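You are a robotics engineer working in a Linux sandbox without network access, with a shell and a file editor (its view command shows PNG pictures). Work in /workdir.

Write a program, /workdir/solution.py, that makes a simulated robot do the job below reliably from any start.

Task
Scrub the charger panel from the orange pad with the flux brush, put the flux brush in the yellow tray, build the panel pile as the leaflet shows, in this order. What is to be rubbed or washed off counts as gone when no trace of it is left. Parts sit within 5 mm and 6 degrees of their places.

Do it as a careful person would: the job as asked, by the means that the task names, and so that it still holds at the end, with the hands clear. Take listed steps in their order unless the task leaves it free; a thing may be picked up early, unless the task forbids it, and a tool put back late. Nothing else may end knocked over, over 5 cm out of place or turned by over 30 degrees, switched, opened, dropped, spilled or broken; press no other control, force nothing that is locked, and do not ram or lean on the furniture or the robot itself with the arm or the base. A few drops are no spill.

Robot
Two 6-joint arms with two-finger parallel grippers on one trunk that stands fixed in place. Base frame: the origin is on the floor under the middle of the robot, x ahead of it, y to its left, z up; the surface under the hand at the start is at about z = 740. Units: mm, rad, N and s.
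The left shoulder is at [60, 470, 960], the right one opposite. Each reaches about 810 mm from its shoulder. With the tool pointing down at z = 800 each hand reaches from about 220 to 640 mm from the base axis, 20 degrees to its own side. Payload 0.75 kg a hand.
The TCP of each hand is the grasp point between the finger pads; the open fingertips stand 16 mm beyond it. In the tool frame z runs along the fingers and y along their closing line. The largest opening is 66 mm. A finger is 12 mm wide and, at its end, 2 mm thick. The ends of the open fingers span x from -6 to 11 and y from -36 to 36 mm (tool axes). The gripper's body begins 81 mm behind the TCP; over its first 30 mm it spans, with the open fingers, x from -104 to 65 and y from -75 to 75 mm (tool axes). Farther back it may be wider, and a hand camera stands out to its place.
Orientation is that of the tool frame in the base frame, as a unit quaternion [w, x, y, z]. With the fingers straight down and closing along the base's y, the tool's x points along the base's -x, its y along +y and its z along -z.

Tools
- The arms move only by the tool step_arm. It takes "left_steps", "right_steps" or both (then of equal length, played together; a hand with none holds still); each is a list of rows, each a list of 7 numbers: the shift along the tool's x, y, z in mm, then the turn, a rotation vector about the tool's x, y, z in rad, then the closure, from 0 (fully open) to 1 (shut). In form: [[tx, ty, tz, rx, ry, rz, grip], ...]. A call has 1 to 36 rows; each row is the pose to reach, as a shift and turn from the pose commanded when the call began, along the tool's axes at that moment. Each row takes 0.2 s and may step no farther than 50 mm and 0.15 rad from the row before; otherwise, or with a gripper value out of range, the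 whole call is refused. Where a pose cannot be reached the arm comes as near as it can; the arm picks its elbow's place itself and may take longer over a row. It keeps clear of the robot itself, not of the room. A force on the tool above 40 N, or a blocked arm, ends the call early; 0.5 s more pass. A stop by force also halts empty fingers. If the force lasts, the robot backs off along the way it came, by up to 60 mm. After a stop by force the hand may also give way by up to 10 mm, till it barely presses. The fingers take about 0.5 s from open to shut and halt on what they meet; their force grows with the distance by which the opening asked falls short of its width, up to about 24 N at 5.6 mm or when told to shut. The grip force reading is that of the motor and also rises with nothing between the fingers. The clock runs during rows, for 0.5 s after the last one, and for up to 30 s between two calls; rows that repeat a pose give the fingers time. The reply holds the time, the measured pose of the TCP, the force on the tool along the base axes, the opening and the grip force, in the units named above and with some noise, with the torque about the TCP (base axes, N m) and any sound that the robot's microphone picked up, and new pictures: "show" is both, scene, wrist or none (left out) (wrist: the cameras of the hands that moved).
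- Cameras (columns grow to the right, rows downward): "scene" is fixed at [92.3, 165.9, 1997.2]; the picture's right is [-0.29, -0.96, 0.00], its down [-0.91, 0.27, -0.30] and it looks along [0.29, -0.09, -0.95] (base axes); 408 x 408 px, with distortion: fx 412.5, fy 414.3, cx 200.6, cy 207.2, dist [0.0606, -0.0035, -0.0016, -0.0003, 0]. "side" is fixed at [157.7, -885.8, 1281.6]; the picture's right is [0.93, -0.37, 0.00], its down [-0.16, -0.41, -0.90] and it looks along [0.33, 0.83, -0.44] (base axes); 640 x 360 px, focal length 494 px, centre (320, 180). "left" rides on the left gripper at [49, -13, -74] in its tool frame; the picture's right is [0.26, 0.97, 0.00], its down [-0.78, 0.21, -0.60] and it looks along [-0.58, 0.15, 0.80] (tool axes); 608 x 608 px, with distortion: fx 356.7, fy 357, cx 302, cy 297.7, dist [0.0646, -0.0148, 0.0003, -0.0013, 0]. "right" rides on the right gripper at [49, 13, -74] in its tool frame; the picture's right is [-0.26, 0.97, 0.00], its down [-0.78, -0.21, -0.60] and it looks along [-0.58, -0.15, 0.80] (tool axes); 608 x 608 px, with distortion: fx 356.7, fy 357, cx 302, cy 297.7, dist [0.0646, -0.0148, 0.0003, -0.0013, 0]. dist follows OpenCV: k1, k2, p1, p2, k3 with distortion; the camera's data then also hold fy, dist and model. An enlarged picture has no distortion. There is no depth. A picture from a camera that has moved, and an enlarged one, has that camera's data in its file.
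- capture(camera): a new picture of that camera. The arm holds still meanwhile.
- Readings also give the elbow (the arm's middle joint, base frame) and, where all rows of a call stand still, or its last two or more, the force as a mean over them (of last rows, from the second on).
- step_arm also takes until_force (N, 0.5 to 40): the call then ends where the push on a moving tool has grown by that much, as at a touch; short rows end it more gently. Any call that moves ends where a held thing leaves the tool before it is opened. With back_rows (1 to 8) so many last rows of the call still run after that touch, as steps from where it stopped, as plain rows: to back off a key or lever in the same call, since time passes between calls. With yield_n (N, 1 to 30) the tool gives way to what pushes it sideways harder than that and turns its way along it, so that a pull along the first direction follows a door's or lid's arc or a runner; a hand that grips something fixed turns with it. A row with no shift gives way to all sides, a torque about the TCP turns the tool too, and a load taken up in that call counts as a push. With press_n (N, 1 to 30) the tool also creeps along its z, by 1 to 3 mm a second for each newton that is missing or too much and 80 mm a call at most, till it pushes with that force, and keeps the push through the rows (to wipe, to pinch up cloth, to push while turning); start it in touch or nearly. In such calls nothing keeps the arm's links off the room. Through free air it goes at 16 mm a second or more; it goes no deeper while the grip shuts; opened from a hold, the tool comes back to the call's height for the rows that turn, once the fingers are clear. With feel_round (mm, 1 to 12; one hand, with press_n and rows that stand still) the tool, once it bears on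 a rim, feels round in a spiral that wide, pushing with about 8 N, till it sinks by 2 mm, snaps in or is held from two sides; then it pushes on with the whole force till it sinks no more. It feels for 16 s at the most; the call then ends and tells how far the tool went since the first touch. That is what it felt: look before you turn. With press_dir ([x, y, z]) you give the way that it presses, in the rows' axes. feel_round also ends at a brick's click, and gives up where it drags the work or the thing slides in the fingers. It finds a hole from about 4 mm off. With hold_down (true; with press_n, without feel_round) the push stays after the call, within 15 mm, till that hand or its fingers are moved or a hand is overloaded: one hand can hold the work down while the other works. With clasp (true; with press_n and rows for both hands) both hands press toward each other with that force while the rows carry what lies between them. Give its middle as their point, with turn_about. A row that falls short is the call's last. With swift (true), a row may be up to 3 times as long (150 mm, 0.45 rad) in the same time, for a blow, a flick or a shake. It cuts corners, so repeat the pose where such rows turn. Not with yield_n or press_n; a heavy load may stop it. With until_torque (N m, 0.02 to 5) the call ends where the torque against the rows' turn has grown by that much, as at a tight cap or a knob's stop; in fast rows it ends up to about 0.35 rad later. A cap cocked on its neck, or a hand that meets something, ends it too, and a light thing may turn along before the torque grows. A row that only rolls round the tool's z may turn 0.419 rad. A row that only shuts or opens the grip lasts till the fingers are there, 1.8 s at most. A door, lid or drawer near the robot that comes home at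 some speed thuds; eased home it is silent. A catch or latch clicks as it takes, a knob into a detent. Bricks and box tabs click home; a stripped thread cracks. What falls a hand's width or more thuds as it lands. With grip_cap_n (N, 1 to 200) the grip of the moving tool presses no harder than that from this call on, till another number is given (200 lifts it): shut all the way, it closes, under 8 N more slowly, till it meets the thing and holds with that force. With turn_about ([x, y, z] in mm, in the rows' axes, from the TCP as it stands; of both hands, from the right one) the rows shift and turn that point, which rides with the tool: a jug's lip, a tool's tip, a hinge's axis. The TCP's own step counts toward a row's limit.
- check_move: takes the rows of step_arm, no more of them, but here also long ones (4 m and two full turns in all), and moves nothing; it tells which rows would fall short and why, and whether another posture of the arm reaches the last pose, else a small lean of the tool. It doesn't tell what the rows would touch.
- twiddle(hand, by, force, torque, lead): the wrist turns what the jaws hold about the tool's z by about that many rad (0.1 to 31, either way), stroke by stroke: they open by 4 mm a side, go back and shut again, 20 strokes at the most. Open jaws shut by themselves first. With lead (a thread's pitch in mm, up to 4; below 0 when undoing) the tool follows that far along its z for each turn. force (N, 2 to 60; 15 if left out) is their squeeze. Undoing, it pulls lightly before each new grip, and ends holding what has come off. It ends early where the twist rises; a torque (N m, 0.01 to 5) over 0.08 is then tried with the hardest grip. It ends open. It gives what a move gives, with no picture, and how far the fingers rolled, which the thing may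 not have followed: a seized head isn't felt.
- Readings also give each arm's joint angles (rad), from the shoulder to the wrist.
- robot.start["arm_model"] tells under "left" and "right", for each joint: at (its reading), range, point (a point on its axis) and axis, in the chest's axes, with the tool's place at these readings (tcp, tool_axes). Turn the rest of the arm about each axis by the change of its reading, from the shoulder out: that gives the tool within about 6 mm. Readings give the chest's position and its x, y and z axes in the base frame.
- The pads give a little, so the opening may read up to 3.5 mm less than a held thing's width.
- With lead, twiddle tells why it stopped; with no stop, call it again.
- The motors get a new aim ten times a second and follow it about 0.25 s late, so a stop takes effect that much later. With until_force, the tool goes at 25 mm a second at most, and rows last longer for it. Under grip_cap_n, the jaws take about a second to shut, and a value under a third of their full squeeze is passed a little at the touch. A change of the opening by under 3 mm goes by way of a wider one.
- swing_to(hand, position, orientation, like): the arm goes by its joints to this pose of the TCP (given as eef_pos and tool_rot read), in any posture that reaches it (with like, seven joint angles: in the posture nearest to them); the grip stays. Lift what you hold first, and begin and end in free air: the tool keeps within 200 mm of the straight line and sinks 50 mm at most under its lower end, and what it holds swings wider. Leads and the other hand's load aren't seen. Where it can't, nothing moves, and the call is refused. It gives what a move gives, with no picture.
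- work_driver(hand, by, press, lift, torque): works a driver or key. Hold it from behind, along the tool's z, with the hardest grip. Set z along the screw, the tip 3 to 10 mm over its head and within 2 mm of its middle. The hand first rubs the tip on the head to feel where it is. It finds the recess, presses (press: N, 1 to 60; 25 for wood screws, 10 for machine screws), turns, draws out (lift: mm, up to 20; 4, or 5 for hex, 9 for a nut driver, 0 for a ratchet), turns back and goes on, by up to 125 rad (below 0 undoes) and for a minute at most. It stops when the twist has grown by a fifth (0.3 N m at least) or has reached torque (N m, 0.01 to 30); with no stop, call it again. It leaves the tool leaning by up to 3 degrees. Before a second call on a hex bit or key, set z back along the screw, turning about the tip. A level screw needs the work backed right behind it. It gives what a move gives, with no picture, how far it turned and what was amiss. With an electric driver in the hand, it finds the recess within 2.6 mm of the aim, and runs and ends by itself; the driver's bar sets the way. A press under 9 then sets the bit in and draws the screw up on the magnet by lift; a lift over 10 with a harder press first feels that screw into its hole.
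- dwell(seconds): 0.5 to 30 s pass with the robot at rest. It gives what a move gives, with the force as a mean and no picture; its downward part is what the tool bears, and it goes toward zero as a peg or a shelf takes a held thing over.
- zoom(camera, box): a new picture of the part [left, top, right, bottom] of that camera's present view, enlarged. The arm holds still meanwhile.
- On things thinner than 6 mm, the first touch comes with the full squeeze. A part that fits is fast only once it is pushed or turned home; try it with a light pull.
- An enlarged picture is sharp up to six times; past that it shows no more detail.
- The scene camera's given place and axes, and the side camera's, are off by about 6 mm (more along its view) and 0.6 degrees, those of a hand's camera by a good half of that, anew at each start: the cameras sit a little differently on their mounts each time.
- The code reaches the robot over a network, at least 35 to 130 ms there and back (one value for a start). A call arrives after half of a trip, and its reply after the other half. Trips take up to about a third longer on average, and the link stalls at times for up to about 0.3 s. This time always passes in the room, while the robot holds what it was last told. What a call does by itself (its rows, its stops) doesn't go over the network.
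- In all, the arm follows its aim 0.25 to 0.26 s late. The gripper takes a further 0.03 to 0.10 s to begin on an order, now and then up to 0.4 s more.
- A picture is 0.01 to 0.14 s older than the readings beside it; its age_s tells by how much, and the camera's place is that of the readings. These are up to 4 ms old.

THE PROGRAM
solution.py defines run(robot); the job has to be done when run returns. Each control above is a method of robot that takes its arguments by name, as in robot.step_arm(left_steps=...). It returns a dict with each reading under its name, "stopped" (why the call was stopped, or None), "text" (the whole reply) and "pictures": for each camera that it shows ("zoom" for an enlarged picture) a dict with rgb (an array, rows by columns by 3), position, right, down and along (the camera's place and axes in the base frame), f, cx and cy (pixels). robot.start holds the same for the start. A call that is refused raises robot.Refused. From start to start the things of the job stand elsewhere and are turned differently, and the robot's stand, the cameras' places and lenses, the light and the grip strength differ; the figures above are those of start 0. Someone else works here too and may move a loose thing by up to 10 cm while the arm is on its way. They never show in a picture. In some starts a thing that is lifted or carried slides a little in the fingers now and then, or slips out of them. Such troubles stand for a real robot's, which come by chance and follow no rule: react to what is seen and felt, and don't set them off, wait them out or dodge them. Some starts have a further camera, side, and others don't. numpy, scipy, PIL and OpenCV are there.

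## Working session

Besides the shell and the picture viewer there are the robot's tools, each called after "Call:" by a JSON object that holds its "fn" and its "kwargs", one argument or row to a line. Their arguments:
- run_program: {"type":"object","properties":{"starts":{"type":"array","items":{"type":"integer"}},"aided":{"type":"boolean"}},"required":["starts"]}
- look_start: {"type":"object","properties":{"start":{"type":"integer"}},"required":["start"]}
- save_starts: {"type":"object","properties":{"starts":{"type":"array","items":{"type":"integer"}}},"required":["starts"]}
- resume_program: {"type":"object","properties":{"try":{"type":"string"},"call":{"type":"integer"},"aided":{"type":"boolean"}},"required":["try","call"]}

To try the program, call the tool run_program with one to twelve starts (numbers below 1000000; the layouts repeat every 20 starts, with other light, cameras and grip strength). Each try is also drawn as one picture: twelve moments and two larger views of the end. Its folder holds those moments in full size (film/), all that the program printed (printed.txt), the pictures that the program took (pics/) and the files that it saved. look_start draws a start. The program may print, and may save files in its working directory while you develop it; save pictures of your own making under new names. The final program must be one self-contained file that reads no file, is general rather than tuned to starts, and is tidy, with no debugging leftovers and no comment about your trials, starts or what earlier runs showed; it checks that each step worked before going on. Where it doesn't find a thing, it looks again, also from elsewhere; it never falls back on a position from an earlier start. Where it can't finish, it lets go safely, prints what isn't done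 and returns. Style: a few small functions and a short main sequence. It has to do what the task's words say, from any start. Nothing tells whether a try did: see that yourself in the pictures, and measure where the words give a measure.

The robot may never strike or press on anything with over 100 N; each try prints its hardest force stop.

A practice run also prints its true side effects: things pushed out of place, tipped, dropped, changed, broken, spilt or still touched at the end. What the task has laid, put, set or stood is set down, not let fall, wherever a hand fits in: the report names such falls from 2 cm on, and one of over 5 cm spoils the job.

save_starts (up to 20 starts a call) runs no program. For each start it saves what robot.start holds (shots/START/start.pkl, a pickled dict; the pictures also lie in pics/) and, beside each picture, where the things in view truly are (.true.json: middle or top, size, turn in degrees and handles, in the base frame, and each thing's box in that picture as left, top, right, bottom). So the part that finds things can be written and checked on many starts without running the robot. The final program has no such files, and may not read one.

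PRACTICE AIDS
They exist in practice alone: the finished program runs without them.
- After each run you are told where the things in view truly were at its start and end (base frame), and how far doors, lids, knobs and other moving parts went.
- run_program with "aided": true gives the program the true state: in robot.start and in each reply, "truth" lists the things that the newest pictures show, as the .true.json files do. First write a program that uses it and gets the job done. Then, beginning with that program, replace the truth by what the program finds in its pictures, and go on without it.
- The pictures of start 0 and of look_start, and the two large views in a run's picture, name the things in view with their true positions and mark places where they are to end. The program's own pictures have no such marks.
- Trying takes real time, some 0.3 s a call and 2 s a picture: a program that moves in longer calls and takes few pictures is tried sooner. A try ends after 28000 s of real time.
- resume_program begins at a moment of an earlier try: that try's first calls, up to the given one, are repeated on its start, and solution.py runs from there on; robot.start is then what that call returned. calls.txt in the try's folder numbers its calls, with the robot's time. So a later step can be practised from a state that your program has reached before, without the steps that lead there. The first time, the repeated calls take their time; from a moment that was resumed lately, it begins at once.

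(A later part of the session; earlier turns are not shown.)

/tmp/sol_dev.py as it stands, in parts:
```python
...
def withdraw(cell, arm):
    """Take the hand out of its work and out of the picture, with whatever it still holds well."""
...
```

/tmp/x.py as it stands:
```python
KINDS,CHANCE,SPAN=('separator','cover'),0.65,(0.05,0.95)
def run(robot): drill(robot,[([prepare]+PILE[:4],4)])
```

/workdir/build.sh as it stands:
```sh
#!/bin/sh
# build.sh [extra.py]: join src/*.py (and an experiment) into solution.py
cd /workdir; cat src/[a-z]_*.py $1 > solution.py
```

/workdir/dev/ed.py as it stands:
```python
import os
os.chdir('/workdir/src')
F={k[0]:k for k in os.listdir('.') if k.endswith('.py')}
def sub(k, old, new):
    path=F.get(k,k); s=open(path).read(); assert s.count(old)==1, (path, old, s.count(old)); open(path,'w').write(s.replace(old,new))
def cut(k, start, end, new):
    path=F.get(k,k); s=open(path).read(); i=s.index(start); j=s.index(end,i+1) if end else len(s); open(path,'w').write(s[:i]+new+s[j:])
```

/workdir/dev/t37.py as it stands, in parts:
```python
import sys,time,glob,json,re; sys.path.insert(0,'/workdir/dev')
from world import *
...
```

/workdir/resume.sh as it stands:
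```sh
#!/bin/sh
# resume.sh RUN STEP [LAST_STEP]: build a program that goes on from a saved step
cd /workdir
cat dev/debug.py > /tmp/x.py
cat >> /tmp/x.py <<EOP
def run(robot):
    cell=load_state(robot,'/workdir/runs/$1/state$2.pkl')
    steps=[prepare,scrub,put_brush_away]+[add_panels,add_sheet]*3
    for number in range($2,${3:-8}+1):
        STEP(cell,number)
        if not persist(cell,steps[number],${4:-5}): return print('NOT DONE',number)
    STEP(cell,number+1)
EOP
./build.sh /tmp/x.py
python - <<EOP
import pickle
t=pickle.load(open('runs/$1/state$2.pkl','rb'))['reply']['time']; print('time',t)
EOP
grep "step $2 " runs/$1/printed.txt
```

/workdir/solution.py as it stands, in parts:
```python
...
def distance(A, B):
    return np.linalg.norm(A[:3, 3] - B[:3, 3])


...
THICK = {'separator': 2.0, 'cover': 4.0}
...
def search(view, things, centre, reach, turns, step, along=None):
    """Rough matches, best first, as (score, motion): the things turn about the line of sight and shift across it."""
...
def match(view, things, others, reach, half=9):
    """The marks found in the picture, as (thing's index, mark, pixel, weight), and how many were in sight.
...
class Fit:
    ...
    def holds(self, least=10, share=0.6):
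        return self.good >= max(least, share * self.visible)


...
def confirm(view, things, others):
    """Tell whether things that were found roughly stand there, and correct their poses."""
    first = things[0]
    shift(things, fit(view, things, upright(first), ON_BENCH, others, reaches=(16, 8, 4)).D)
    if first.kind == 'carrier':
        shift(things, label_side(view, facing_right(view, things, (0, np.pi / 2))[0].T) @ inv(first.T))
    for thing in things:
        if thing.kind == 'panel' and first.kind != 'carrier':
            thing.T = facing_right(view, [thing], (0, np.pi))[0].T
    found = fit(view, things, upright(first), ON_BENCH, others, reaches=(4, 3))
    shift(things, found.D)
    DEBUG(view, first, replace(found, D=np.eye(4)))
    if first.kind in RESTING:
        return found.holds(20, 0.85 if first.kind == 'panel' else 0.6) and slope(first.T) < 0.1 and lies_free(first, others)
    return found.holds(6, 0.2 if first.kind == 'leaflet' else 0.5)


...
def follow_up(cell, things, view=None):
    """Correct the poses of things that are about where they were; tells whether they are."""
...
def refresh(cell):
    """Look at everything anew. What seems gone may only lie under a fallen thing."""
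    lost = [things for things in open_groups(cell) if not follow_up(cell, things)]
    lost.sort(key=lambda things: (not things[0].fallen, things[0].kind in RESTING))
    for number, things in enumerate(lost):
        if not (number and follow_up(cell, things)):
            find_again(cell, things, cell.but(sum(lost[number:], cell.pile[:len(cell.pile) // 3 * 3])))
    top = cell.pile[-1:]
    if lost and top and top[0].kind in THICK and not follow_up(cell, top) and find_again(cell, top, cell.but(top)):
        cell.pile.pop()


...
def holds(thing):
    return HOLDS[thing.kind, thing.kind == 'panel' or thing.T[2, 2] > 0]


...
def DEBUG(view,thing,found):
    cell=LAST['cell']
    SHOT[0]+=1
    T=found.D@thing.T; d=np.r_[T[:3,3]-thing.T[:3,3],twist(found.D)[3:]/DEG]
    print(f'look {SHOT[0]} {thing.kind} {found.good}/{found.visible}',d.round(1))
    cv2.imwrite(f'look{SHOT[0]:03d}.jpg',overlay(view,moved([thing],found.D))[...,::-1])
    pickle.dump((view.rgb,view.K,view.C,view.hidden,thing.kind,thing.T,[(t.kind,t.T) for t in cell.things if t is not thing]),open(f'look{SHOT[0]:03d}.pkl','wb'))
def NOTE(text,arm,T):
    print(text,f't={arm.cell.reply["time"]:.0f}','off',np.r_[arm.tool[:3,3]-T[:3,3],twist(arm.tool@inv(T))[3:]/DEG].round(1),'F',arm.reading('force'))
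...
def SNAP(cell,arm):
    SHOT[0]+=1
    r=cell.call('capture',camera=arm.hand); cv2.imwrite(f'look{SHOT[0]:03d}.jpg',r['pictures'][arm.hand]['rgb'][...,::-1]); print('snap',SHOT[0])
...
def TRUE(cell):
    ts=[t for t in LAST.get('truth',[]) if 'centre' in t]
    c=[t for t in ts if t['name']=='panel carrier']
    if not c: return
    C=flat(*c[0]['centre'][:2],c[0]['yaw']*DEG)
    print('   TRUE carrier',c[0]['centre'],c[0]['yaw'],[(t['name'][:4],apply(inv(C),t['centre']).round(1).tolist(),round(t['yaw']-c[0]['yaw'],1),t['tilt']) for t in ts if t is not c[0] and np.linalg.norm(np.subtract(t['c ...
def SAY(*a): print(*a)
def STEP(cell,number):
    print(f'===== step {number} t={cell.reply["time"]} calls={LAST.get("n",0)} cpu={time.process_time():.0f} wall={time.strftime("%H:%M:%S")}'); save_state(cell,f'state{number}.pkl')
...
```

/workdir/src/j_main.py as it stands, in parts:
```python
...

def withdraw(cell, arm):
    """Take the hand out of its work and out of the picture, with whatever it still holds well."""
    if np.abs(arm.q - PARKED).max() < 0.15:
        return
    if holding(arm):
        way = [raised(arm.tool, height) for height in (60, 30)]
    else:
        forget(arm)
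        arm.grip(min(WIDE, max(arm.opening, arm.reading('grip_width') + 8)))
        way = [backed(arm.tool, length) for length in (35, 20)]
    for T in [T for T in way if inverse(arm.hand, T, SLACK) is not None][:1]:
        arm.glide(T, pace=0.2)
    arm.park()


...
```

```bash
cd /workdir && cat src/h_brush.py; cat dev/debug.py
```

```text
# ---------------------------------------------------------------- the brush

PATCHES = (-42, 0, 42)
BRISTLES = np.array([57, -31.8, 0])


def head_holds():
    """Holds on the head of the brush from its back, the tool leaning away from the handle."""
    for lean, side in itertools.product(np.array([20, 32, 45]) * DEG, (1, -1)):
        z = rot(-UP * lean) @ (0, -1, 0)
        tips = np.array([60, -11.7, 0]) + z * 8.5 * (1 - 0.35 * np.sin(lean)) / np.cos(lean)
        yield Hold(axes(tips, z, UP * side) @ pose((-2.5, 0, -16)), 34, (7, 17), lean * 5)


def meeting(cell, brush, grips):
    """The pose in the air at which both arms have most room to come to the brush, each with its (arm, hold)."""
    def space(T):
        least = np.inf
        for arm, hold in grips:
            least = min(least, room(arm, [backed(T @ hold.G, way) for way in (0, 70)], blocks) if least > 0 else least)
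        if least < 0:
            return least
        a, b = (arm.balls(inverse(arm.hand, T @ hold.G))[0] for arm, hold in grips)
        apart = np.linalg.norm(a[:, None, :3] - b[:, :3], axis=-1) - a[:, None, 3] - b[:, 3]
        return min(least, apart[-12:].min() / 4, apart[:, -12:].min() / 4)

    blocks, front = cell.blocks(without=[brush]), np.clip(cell.one('pad').T[0, 3] + 40, 320, 405)
    best = max((flat(front + x, y, yaw * DEG, 900) @ pose(turn=(roll * DEG, 0, 0)) @ pose((-30, 0, 0)) for x in (0, 50, 100)
                for y in (-70, 0, 70) for yaw in range(0, 360, 20) for roll in (30, 45, 60, 120, 135, 150)), key=space)
    if space(best) < 8:
        raise Trouble('the hands cannot meet')
    SAY('brush meeting', twist(best), space(best))
    return best


def by_head(hold):
    return abs(hold.G[2, 1]) > 0.9


def hand_over(cell, giver, hold):
    """Pass the brush to the other hand, which takes it in this hold. The hand at its neck sees it from the side."""
    brush, taker = giver.held, cell.other(giver)
    giver.travel(meeting(cell, brush, [(giver, giver.hold), (taker, hold)]) @ inv(giver.in_hand), within=4)
    taker.travel(backed(brush.T @ hold.G, 70), opening=hold.opening)
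    for way in (45, 25):
        check_hold(cell, giver)
        measure_held(cell, giver, cell.hand_view(giver if by_head(hold) else taker, brush), backed(giver.tool, -10), IN_HAND)
        T = brush.T @ hold.G
        taker.glide(backed(T, way), within=way / 12)
    taker.glide(T, pace=0.2, within=1.5)
    NOTE('brush met', taker, T)
    SNAP(cell, taker)
    grasp(taker, brush, hold)
    taker.in_hand, taker.came_from, giver.held = inv(hold.G), giver.came_from, None
    giver.grip(giver.width + 16)
    giver.glide(backed(giver.tool, 70), pace=0.25)
    giver.park()
    check_hold(cell, taker)
    return taker


def by_the_neck(cell, arm):
    """The arm that holds the brush so that it can be laid down, after handing it back if need be."""
    return hand_over(cell, arm, cell.other(arm).hold) if by_head(arm.hold) else arm


def brushing(panel, spots, G, heading, roll):
    """Tool poses that stand the brush on spots of the panel, drawn in from its edges as far as the bristles reach out."""
    along = np.abs(panel.T[:2, :2].T @ [np.cos(heading), np.sin(heading)])
    spots = np.subtract(spots, (0, 4)) * (1 - along ** 2 * [0.35, 0.55]) + (0, 4)
    standing = pose(turn=(np.pi / 2 + roll, 0, 0)) @ pose(-BRISTLES)
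    return [flat(*apply(panel.T, (*spot, 0))[:2], heading, panel.T[2, 3]) @ standing @ G for spot in spots]


def best_brushing(cell, arm, panel, holds):
    """The hold, and the heading and roll of the brush, that leave the arm most room all over the panel, after their cost."""
    brush, best = cell.one('brush'), (np.inf, None, 0, 0)
    blocks, body = cell.blocks(arm, [brush, panel]), brush.shell()[brush.shell()[:, 1] > -20]
    spots = [(x, y) for x in np.linspace(-64, 64, 5) for y in (-26, 4, 33)]
    for roll, hold, heading in itertools.product(np.array([0, 10, -10]) * DEG, holds, np.arange(0, 360, 10) * DEG):
        poses, cost = brushing(panel, spots, hold.G, heading, roll), hold.cost + abs(roll) * 50
        gap = room(arm, poses + [raised(poses[7], 30)], blocks, opening=12, load=apply(inv(hold.G), body)) if cost < best[0] else 0
        cost += 2 * max(16 - gap, 0)
        best = (cost, hold, heading, roll) if gap > 5 and cost < best[0] else best
    return best


def tray_places(cell, up):
    """The two ways round in which the brush can lie in the middle of the tray."""
    return [cell.one('tray').T @ flat(0, 0, turn * DEG, TRAY) @ RESTING['brush'][not up] for turn in (90, -90)]


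def tray_costs(cell):
    brush = cell.one('brush')
    return np.min([hold_costs(cell, brush, T) for T in tray_places(cell, brush.T[2, 2] > 0)], axis=0)


def take_brush(cell, target):
    """Take the brush in the hold that suits the target's costs, after laying it elsewhere if that helps."""
    brush = cell.one('brush')
    cost = best_hold(cell, brush, hold_costs(cell, brush, brush.T) + target)[0]
    if cost > target.min() + 25 and (plan := plan_hop(cell, brush, target)) and plan[0] + 10 < cost:
        SAY('brush hop', cost, plan[0], plan[1].hand, twist(plan[3]))
        move(cell, brush, *plan[1:])
    cost, arm, hold = best_hold(cell, brush, hold_costs(cell, brush, brush.T) + target)
    if cost == np.inf:
        raise Trouble('no way to take the brush')
    SAY('brush', cost, arm.hand, hold.cost)
    take(cell, arm, brush, hold)
    return arm


def touch(arm, T):
    """Lower the bristles till they hold the hand back; how far below T to aim for a light pressure."""
    arm.glide(raised(T, 10), pace=0.3, within=1.5)
    for depth in range(-1, 14, 2):
        arm.glide(raised(T, -depth), pace=0.12)
        NOTE(f'touch {depth}', arm, raised(T, -depth))
        if arm.tool[2, 3] - T[2, 3] + depth > 2.7:
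            return T[2, 3] - arm.tool[2, 3] + 3
    raise Trouble('the bristles do not reach the panel')


def scrub_patches(cell, arm, panel, patches, depth):
    """Rub each patch to and fro, across the panel and along it. Pressing at least as deep as before
    sets the brush straight if it has turned in the fingers; returns that depth."""
    cost, _, *stance = best_brushing(cell, arm, panel, [arm.hold])
    if cost == np.inf:
        raise Trouble('no way to bring the brush to the panel')
    SAY('patch', patches, cost, np.array(stance) / DEG)
    across = [(-18, -26), (-18, 33), (0, 33), (0, -26), (18, -26), (18, 33)]
    along = [(22, 28), (-22, 28), (-22, 12), (22, 12), (22, -4), (-22, -4), (-22, -20), (22, -20)]
    for middle in patches:
        centre, *corners = brushing(panel, np.add([(0, 4)] + (across + along) * 2 + [(0, 4)], (middle, 0)), arm.hold.G, *stance)
        arm.travel(raised(centre, 30))
        check_below(cell, arm, panel.T[:3, 3], ['panel'])
        check_hold(cell, arm)
        depth = max(touch(arm, centre), depth - 0.3)
        SNAP(cell, arm)
        arm.glide(raised(centre, -depth), *[raised(T, -depth) for T in corners], pace=0.35)
        NOTE('scrubbed', arm, raised(centre, -depth))
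        arm.glide(raised(centre, 30))
    arm.park()
    check_hold(cell, arm)
    return depth


def dirty_patches(cell, panel, limit):
    """Where one of the panel's four like boards is browner than the cleanest of them. The pad shows through slots and edges."""
    view = cell.close_up([panel])
    if not follow_up(cell, [panel], view=view):
        raise Trouble('the panel is not where it was')
    along = np.arange(-79.75, 80, 0.5)
    boards = view.colours(apply(panel.T, grid(along, np.arange(-31.75, 38, 0.5), 0))).reshape(4, 80, -1, 3)
    plain = (boards[..., 1].min(0) > 0.6 * np.median(boards[..., 1])) & (boards.max((0, 3)) < 250)
    plain[:5] = plain[-5:] = plain[:34, 121:] = False
    smooth = np.array([cv2.GaussianBlur(board * plain[..., None], (0, 0), 5) for board in boards]) + 3
    tints = smooth[..., :2] / smooth[..., 2:]
    haze = (((tints - tints.min(0)) * [1, 3]).min(-1) * (cv2.GaussianBlur(np.float32(plain), (0, 0), 5) > 0.4)).reshape(len(along), -1)[:, 4:-6]
    SAY('haze', np.array([haze[np.abs(along - middle) < 28].max() for middle in PATCHES]) * 100)
    return [middle for middle in PATCHES if haze[np.abs(along - middle) < 28].max() > limit]


def scrub(cell):
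    """One hand picks the brush up and passes it to the other, which can hold it upright. That hand scrubs
    till no flux is seen, and then once more all over for what is too faint to see."""
    pad = cell.one('pad')
    panel = min([p for p in cell.all('panel') if p.T[2, 2] < 0], key=lambda p: distance(p.T, pad.T))
    plans = [best_brushing(cell, cell.other(giver), panel, head_holds()) for giver in cell.arms]
    over_head = [np.inf if hold.G[0, 2] < -0.15 else 0 for hold in holds(cell.one('brush'))]
    giver = take_brush(cell, np.minimum(tray_costs(cell), 40) + [[plan[0]] for plan in plans] + over_head)
    arm, dirty, depth = hand_over(cell, giver, plans[cell.arms.index(giver)][1]), PATCHES, -np.inf
    for limit in (0.045, 0.06, 0.075):
        depth = scrub_patches(cell, arm, panel, dirty, depth)
        dirty = dirty_patches(cell, panel, limit)
        if not dirty:
            return scrub_patches(cell, arm, panel, PATCHES[::-1], depth)
    raise Trouble('flux is left on the panel')


def put_brush_away(cell):
    brush, tray = cell.one('brush'), cell.one('tray')
    for _ in range(3):
        if not cell.busy_arm() and in_tray(brush, tray):
            return
        arm = by_the_neck(cell, cell.busy_arm()) if cell.busy_arm() else take_brush(cell, tray_costs(cell))
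        blocks, G = cell.blocks(arm, [brush]), arm.hold.G
        places = [T for T in tray_places(cell, G[2, 2] < 0) if room(arm, [raised(T @ G, 35), T @ G], blocks, opening=20, skip=3) > 3]
        goal = (places + [arm.came_from])[0]
        carry(cell, arm, goal)
        set_down(cell, arm, goal, 2.5)
        arm.park()
        view = cell.close_up([tray, brush])
        if not (follow_up(cell, [tray], view=view) and follow_up(cell, [brush], view=view)):
            raise Trouble('the brush does not lie where it was put')
    raise Trouble('the brush does not lie in the tray')


def in_tray(brush, tray):
    return np.all(np.abs(apply(inv(tray.T) @ brush.T, brush.model.marks)) < (49, 117, 26))


import pickle, time, traceback
np.set_printoptions(precision=2, suppress=True, linewidth=170)
def truth_errors(cell, truth):
    names={'panel':'charger panel','carrier':'panel carrier','brush':'flux brush','tray':'yellow tray','pad':'orange pad','holder':'sheet holder','separator':'separator sheet','cover':'cardboard cover','leaflet':'leaflet'}
    out=[]
    for t in cell.things:
        c=[u for u in truth if u['name']==names[t.kind] and 'centre' in u]
        if c:
            u=min(c,key=lambda u:np.linalg.norm(u['centre'][:2]-t.T[:2,3]))
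            out.append(f"{t.kind[:4]} {np.round(t.T[:2,3]-u['centre'][:2],1)} {(yaw_of(t.T)/DEG-u['yaw']+180)%360-180:.1f}")
    print('; '.join(out))
def save_state(cell,name='state.pkl'):
    pickle.dump(dict(things=[(t.kind,t.T) for t in cell.things],pile=[cell.things.index(t) for t in cell.pile],
        plain={k:getattr(cell,k) for k in ('furniture','area','calibrated','scene','scene_error')},first=cell.earlier and vars(cell.earlier),
        arms=[dict({k:getattr(a,k) for k in ('errors','mount','sent','bias','band','heading','opening','in_hand','width','came_from')},
                   held=cell.things.index(a.held) if a.held else None,hold=a.hold and (type(a.hold).__name__,vars(a.hold))) for a in cell.arms],
        reply={k:v for k,v in cell.reply.items() if k!='pictures'}),open(name,'wb'))
def first_of(path,cell):
    import glob,json,os
    f=sorted(glob.glob(os.path.dirname(path)+'/pics/*_zoom.json'))[0]; d=json.load(open(f)); d['rgb']=cv2.imread(f[:-4]+'png')[...,::-1].copy()
    return View.of(d,camera_pose(cell.scene))
def load_state(robot,path):
    s=pickle.load(open(path,'rb'))
    robot.start.setdefault('pictures',{})
    for k in ('scene','left','right'): robot.start['pictures'].setdefault(k,s['plain']['scene'])
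    for k,v in s['reply'].items(): robot.start.setdefault(k,v)
    cell=Cell(robot); cell.things=[Thing(*t) for t in s['things']]; cell.pile=[cell.things[i] for i in s['pile']]
    for k,v in s['plain'].items(): setattr(cell,k,v)
    cell.first_view=cell.earlier=View(**s['first']) if s.get('first') else first_of(path,cell)
    for a,d in zip(cell.arms,s['arms']):
        for k,v in d.items(): setattr(a,k,v)
        if a.held is not None: a.held=cell.things[a.held]
        a.hold=globals()[a.hold[0]](**a.hold[1]) if a.hold and a.held else None
    return cell
SHOT=[0]
def overlay(view,things):
    drawn,owner=draw(view,things); im=view.rgb.copy()
    e=cv2.Canny(drawn,60,120)>0; im[e]=(im[e]*0.4+np.array([255,0,255])*0.6); return im
def DEBUG(view,thing,found):
    cell=LAST['cell']
    SHOT[0]+=1
    T=found.D@thing.T; d=np.r_[T[:3,3]-thing.T[:3,3],twist(found.D)[3:]/DEG]
    print(f'look {SHOT[0]} {thing.kind} {found.good}/{found.visible}',d.round(1))
    cv2.imwrite(f'look{SHOT[0]:03d}.jpg',overlay(view,moved([thing],found.D))[...,::-1])
    pickle.dump((view.rgb,view.K,view.C,view.hidden,thing.kind,thing.T,[(t.kind,t.T) for t in cell.things if t is not thing]),open(f'look{SHOT[0]:03d}.pkl','wb'))
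def NOTE(text,arm,T):
    print(text,f't={arm.cell.reply["time"]:.0f}','off',np.r_[arm.tool[:3,3]-T[:3,3],twist(arm.tool@inv(T))[3:]/DEG].round(1),'F',arm.reading('force'))
def TRUTH(reply,*names):
    for t in reply.get('truth',[]):
        if 'centre' in t and any(n in t['name'] for n in names): print('   true',t['name'],t['centre'],t['yaw'],t['tilt'],t['foot_top_z'])
def LOG(arm,q,off):
    print('  err',((arm.q-q)*1000).round(1),'cmd-read',((arm.sent-arm.read_joints()+sag(arm.q))*1000).round(1),'head',arm.heading.astype(int),np.linalg.norm(off[:3]).round(1))
def SNAP(cell,arm):
    SHOT[0]+=1
    r=cell.call('capture',camera=arm.hand); cv2.imwrite(f'look{SHOT[0]:03d}.jpg',r['pictures'][arm.hand]['rgb'][...,::-1]); print('snap',SHOT[0])
LAST={}
_call=Cell.call
def _spy(cell,name,**k):
    LAST['cell']=cell; r=_call(cell,name,**k); LAST['n']=LAST.get('n',0)+1
    if 'time' in r and name!='zoom':
        h='left' if 'left_steps' in k or k.get('hand',k.get('camera'))=='left' else 'right'
        extra=[l for l in r.get('text','').split('\n') if not l.startswith(('left_','right_','time','chest','left joints','right joints'))]
        open('log.txt','a').write(f"{r['time']} {name} {h} n={len(k.get(h+'_steps',[]))} pos={r[h+'_eef_pos']} q={r[h+'_joint angles']} F={r[h+'_force']} w={r[h+'_grip_width']} {extra}\n")
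    if 'truth' in r: LAST['truth']=r['truth']
    if r.get('sound') or 'thud' in r.get('text','') : print('SOUND',r.get('sound'),r['text'][-200:])
    return r
Cell.call=_spy
def TRUE(cell):
    ts=[t for t in LAST.get('truth',[]) if 'centre' in t]
    c=[t for t in ts if t['name']=='panel carrier']
    if not c: return
    C=flat(*c[0]['centre'][:2],c[0]['yaw']*DEG)
    print('   TRUE carrier',c[0]['centre'],c[0]['yaw'],[(t['name'][:4],apply(inv(C),t['centre']).round(1).tolist(),round(t['yaw']-c[0]['yaw'],1),t['tilt']) for t in ts if t is not c[0] and np.linalg.norm(np.subtract(t['centre'],c[0]['centre'])[:2])<130])
def SAY(*a): print(*a)
def STEP(cell,number):
    print(f'===== step {number} t={cell.reply["time"]} calls={LAST.get("n",0)} cpu={time.process_time():.0f} wall={time.strftime("%H:%M:%S")}'); save_state(cell,f'state{number}.pkl')
```

```bash
cd /workdir && for s in 24 38 25; do echo == $s; grep -n -i -E "drop|separator|fallen|Trouble" runs/048_start$s/printed.txt | cut -c1-170 | sed -n 1,28p; done
```

```text
== 24
20:Trouble: the panel is not where it was.
76:look 46 separator 19/19 [-1.9 -2.3  0.  -0.2  0.1  0.1]
80:look 48 separator 32/32 [ 1.8  1.8 -0.2  0.6 -0.2 -0.2]
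90:look 51 separator 30/30 [ 0.6  0.3  0.   0.  -0.  -0.4]
91:off separator [ -0.45   0.38  25.2   -0.     0.   179.82]
100:Trouble: the panel has slipped out of the fingers.
152:look 82 separator 18/20 [-0.2 -3.  -0.  -0.4  0.3 -0. ]
155:DROP 1 separator [450. 255. 948.] t 403.3
156:Trouble: dropped on purpose.
164:look 90 separator 5/34 [  4.4 -27.  -14.9   2.8   7.9 -13.4]
165:look 91 separator 21/34 [0. 0. 0. 0. 0. 0.]
166:FOUND separator flat [425.  310.3 741. ] 0 true ([417.0, 308.0, 776.0], 16) look 91
181:Trouble: no way to bring the separator to the carrier.
189:look 111 separator 19/28 [ 1.8 -0.3  0.   0.  -0.  -1.6]
203:Trouble: no way to bring the separator to the carrier.
211:look 130 separator 19/28 [ 0.1 -0.4  0.  -0.  -0.  -0.3]
224:Trouble: no way to bring the separator to the carrier.
232:look 148 separator 19/28 [ 0. -0.  0. -0. -0. -0.]
247:Trouble: no way to bring the separator to the carrier.
255:look 168 separator 19/28 [-0.  0.  0. -0. -0.  0.]
268:Trouble: no way to bring the separator to the carrier.
276:look 186 separator 18/28 [ 0.1  0.2  0.   0.  -0.   0. ]
== 38
42:Trouble: the left arm stopped: stopped in row 7 (left hand): the held thing left the tool; the commanded pose is now the measured one.
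77:look 45 separator 15/15 [ 0.8 -0.1 -0.  -0.   0.2 -0.3]
85:DROP 1 separator [505. 359. 927.] t 257.0
86:Trouble: dropped on purpose.
96:look 55 separator 7/34 [ 0.9  3.6 -0.1 -0.3  0.1  0.8]
97:look 56 separator 24/34 [0. 0. 0. 0. 0. 0.]
98:FOUND separator flat [557.1 279.1 741. ] 0 true ([554.0, 283.0, 755.0], 174) look 56
102:fallen 0.13 [481.36 294.63 786.98] 35.28509164785571 736.6477831948398
105:fallen 0.12 [517.81 327.48 742.48] 22.239343595815605 708.8856978708345
108:fallen 0.48 [565.51 314.51 905.61] 76.68475721884705 856.6118171926619
111:fallen 0.23 [538.22 231.78 771.64] 133.43334724326783 721.1046314389273
114:fallen 0.23 [ 626.25 -380.19  732.28] 8.565395682059503 718.8799596915013
117:fallen 0.05 [ 549.83 -395.51  728.55] 52.4243468476758 691.636450673441
120:fallen 0.22 [ 497.65 -366.26  785.28] 24.910636748737772 747.023250999581
123:fallen 0.12 [566.15 421.31 787.45] 158.15793122541572 754.4334010126323
126:fallen 0.15 [576.35 473.91 763.5 ] 140.4060299949499 695.9152138832613
129:fallen 0.03 [ 877.18 -153.91  765.85] 154.2837754533067 713.4944253303323
132:fallen 0.16 [478.34 290.24 760.68] 34.26833411677314 728.4148904618049
135:fallen 0.17 [1015.73  316.72  764.42] 179.61631998846994 746.4845852236693
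138:fallen 0.01 [ 474.03 -555.43  763.86] 155.5 714.6742022413647
141:fallen 0.19 [1013.32  351.49  755.57] 142.62673427370697 714.1003957845312
144:fallen 0.04 [ 785.96 -190.31  773.96] 150.76889989710324 723.4728526945788
147:fallen 0.03 [ 919.31 -155.82  760.1 ] 178.72266313422574 740.7984137312562
150:Trouble: no way to bring the separator to the carrier.
160:look 99 separator 25/33 [ 0.1  0.   0.  -0.  -0.  -0.1]
163:fallen 0.15 [468.07 302.66 793.07] 47.06328779719972 726.6778842796908
166:fallen 0.15 [514.51 327.2  741.42] 26.03793136316185 702.7357577332624
169:fallen 0.47 [569.97 307.81 865.62] 36.215482757672746 815.530008758781
== 25
58:look 31 separator 14/14 [ 3.2 -0.9  0.1  0.   0.2  0.4]
61:DROP 1 separator [536. 164. 905.] t 228.6
62:Trouble: dropped on purpose.
68:DROP 2 separator [ 315.  180. 1026.] t 236.8
69:Trouble: dropped on purpose.
79:look 41 separator 8/34 [ 2.1 -0.   0.6 -0.3 -0.2  0.9]
80:look 42 separator 26/33 [0. 0. 0. 0. 0. 0.]
81:look 43 separator 31/34 [0. 0. 0. 0. 0. 0.]
82:fallen 0.79 [302.73  98.77 761.12] 0.37568751850169396 759.3238676928178
83:FOUND separator fallen [302.7  98.8 761.1] 0 true ([295.0, 100.0, 764.0], 180) look 43
100:fallen 0.18 [298.16 157.24 741.43] 1.8417188013936272 739.5175001467878
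103:fallen 0.07 [265.78  60.6  741.75] 13.847082306407243 720.3042805848318
106:fallen 0.13 [346.95 135.1  739.76] 34.76214744808639 711.7190961896526
109:fallen 0.03 [309.2   38.85 752.46] 3.4117470494404296 747.1869230902647
112:fallen 0.1 [ 427.25 -360.24  747.57] 29.39228192432279 703.283396044079
115:fallen 0.22 [ 529.65 -386.68  715.65] 21.82877633906207 683.0881848851787
118:fallen 0.05 [498.44 515.34 792.75] 121.46195888821889 729.3071290150461
121:fallen 0.08 [545.72 523.03 792.65] 121.46195862761472 729.215251746575
124:fallen 0.21 [268.05 143.56 753.34] 158.64145461654783 703.8780700944834
127:fallen 0.17 [542.07 538.29 764.65] 155.51939740878026 715.3092560376265
130:fallen 0.02 [339.58 131.56 770.95] 145.3726201612592 727.7837565420692
133:fallen 0.18 [252.61  63.8  767.34] 140.41674379582082 716.9218561734951
136:fallen 0.15 [ 432.53 -374.21  725.29] 24.442907629002228 688.131441366475
139:fallen 0.15 [259.44  70.58 771.06] 168.14247775989926 736.9336654253894
142:fallen 0.02 [ 374.85 -519.85  764.34] 155.5 715.1517292421345
145:fallen 0.28 [ 511.1  -334.92  770.67] 20.725949797158496 738.9881058608094
149:look 88 separator 9/17 [ 1.2 -3.3  4.7 -0.4 -0.8 -0.2]
150:look 89 separator 8/17 [-2.1 -1.7 10.4 -3.   0.2 -2.3]
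```

```bash
cd /workdir && cp -r src keep/src_048 && python - <<'EOF'
import sys; sys.path.insert(0,'/workdir/dev')
from ed import *
sub('e',"found.holds(20, 0.85 if first.kind == 'panel' else 0.6)","found.holds(20, 0.6 if first.kind == 'brush' else 0.85)")
sub('e','''    for number, things in enumerate(lost):
        if not (number and follow_up(cell, things)):
            find_again''','''    for number, things in enumerate(lost):
        covered = any(first.fallen and first.kind in THICK and distance(first.T, things[0].T) < 150 for first, *_ in lost[:number])
        if not (number and follow_up(cell, things) or covered):
            find_again''')
EOF
cat > dev/final.py <<'EOF'
"""final.py: join src/*.py without the debugging hooks into solution.py, and list names that are never used."""
import ast, glob, re, collections
src = ''.join(open(f).read() for f in sorted(glob.glob('/workdir/src/[a-z]_*.py')))
hook = re.compile(r'^\s*(DEBUG|NOTE|SNAP|SAY|TRUE|STEP)\(')
text = ''.join(l for l in src.splitlines(True) if not hook.match(l))
text = re.sub(r'\n{4,}', '\n\n\n', text)
tree = ast.parse(text)
assert not re.search(r'DEBUG|NOTE|SNAP|SAY|TRUE|STEP\(', text)
uses = collections.Counter(n.id for n in ast.walk(tree) if isinstance(n, ast.Name) and isinstance(n.ctx, ast.Load))
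attrs = collections.Counter(n.attr for n in ast.walk(tree) if isinstance(n, ast.Attribute) and isinstance(n.ctx, ast.Load))
for n in ast.walk(tree):
    if isinstance(n, (ast.FunctionDef, ast.ClassDef)) and not uses[n.name] and not attrs[n.name] and not n.name.startswith('__'):
        print('unused def', n.name)
    if isinstance(n, (ast.Import, ast.ImportFrom)):
        for a in n.names:
            if not uses[a.asname or a.name]: print('unused import', a.name)
    if isinstance(n, ast.FunctionDef):
        loads = {m.id for m in ast.walk(n) if isinstance(m, ast.Name) and isinstance(m.ctx, ast.Load)}
        stores = {m.id for m in ast.walk(n) if isinstance(m, ast.Name) and isinstance(m.ctx, ast.Store)} | {a.arg for a in n.args.args}
        for name in stores - loads - {'_', 'self', 'cls'}: print('unused in', n.name, ':', name)
for n in tree.body:
    if isinstance(n, ast.Assign):
        for m in ast.walk(n.targets[0]):
            if isinstance(m, ast.Name) and not uses[m.id]: print('unused global', m.id)
import builtins
defined = {n.id for n in ast.walk(tree) if isinstance(n, ast.Name) and isinstance(n.ctx, ast.Store)} | set(dir(builtins))
defined |= {n.name for n in ast.walk(tree) if isinstance(n, (ast.FunctionDef, ast.ClassDef, ast.ExceptHandler))} | {n.arg for n in ast.walk(tree) if isinstance(n, ast.arg)}
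defined |= {a.asname or a.name for n in ast.walk(tree) if isinstance(n, (ast.Import, ast.ImportFrom)) for a in n.names}
print('undefined', set(uses) - defined)
open('/workdir/solution.py', 'w').write(text)
print(len(text.splitlines()), 'lines, longest', max(map(len, text.splitlines())))
EOF
python dev/final.py; python -c "
import sys; sys.path.insert(0,'/workdir'); import solution"
```

```text
unused in withdraw : cell
unused def run
undefined set()
2027 lines, longest 154
```

```bash
cd /workdir && python - <<'EOF'
import sys; sys.path.insert(0,'/workdir/dev')
from ed import *
sub('j',"def withdraw(cell, arm):","def withdraw(arm):")
sub('j',"withdraw(cell, arm)","withdraw(arm)")
EOF
grep -n "withdraw" dev/*.py src/*.py resume.sh; ./build.sh dev/debug.py; python -c "
import sys; sys.path.insert(0,'/workdir'); import solution"
```

```text
src/j_main.py:23:def withdraw(arm):
src/j_main.py:55:        withdraw(arm)
```

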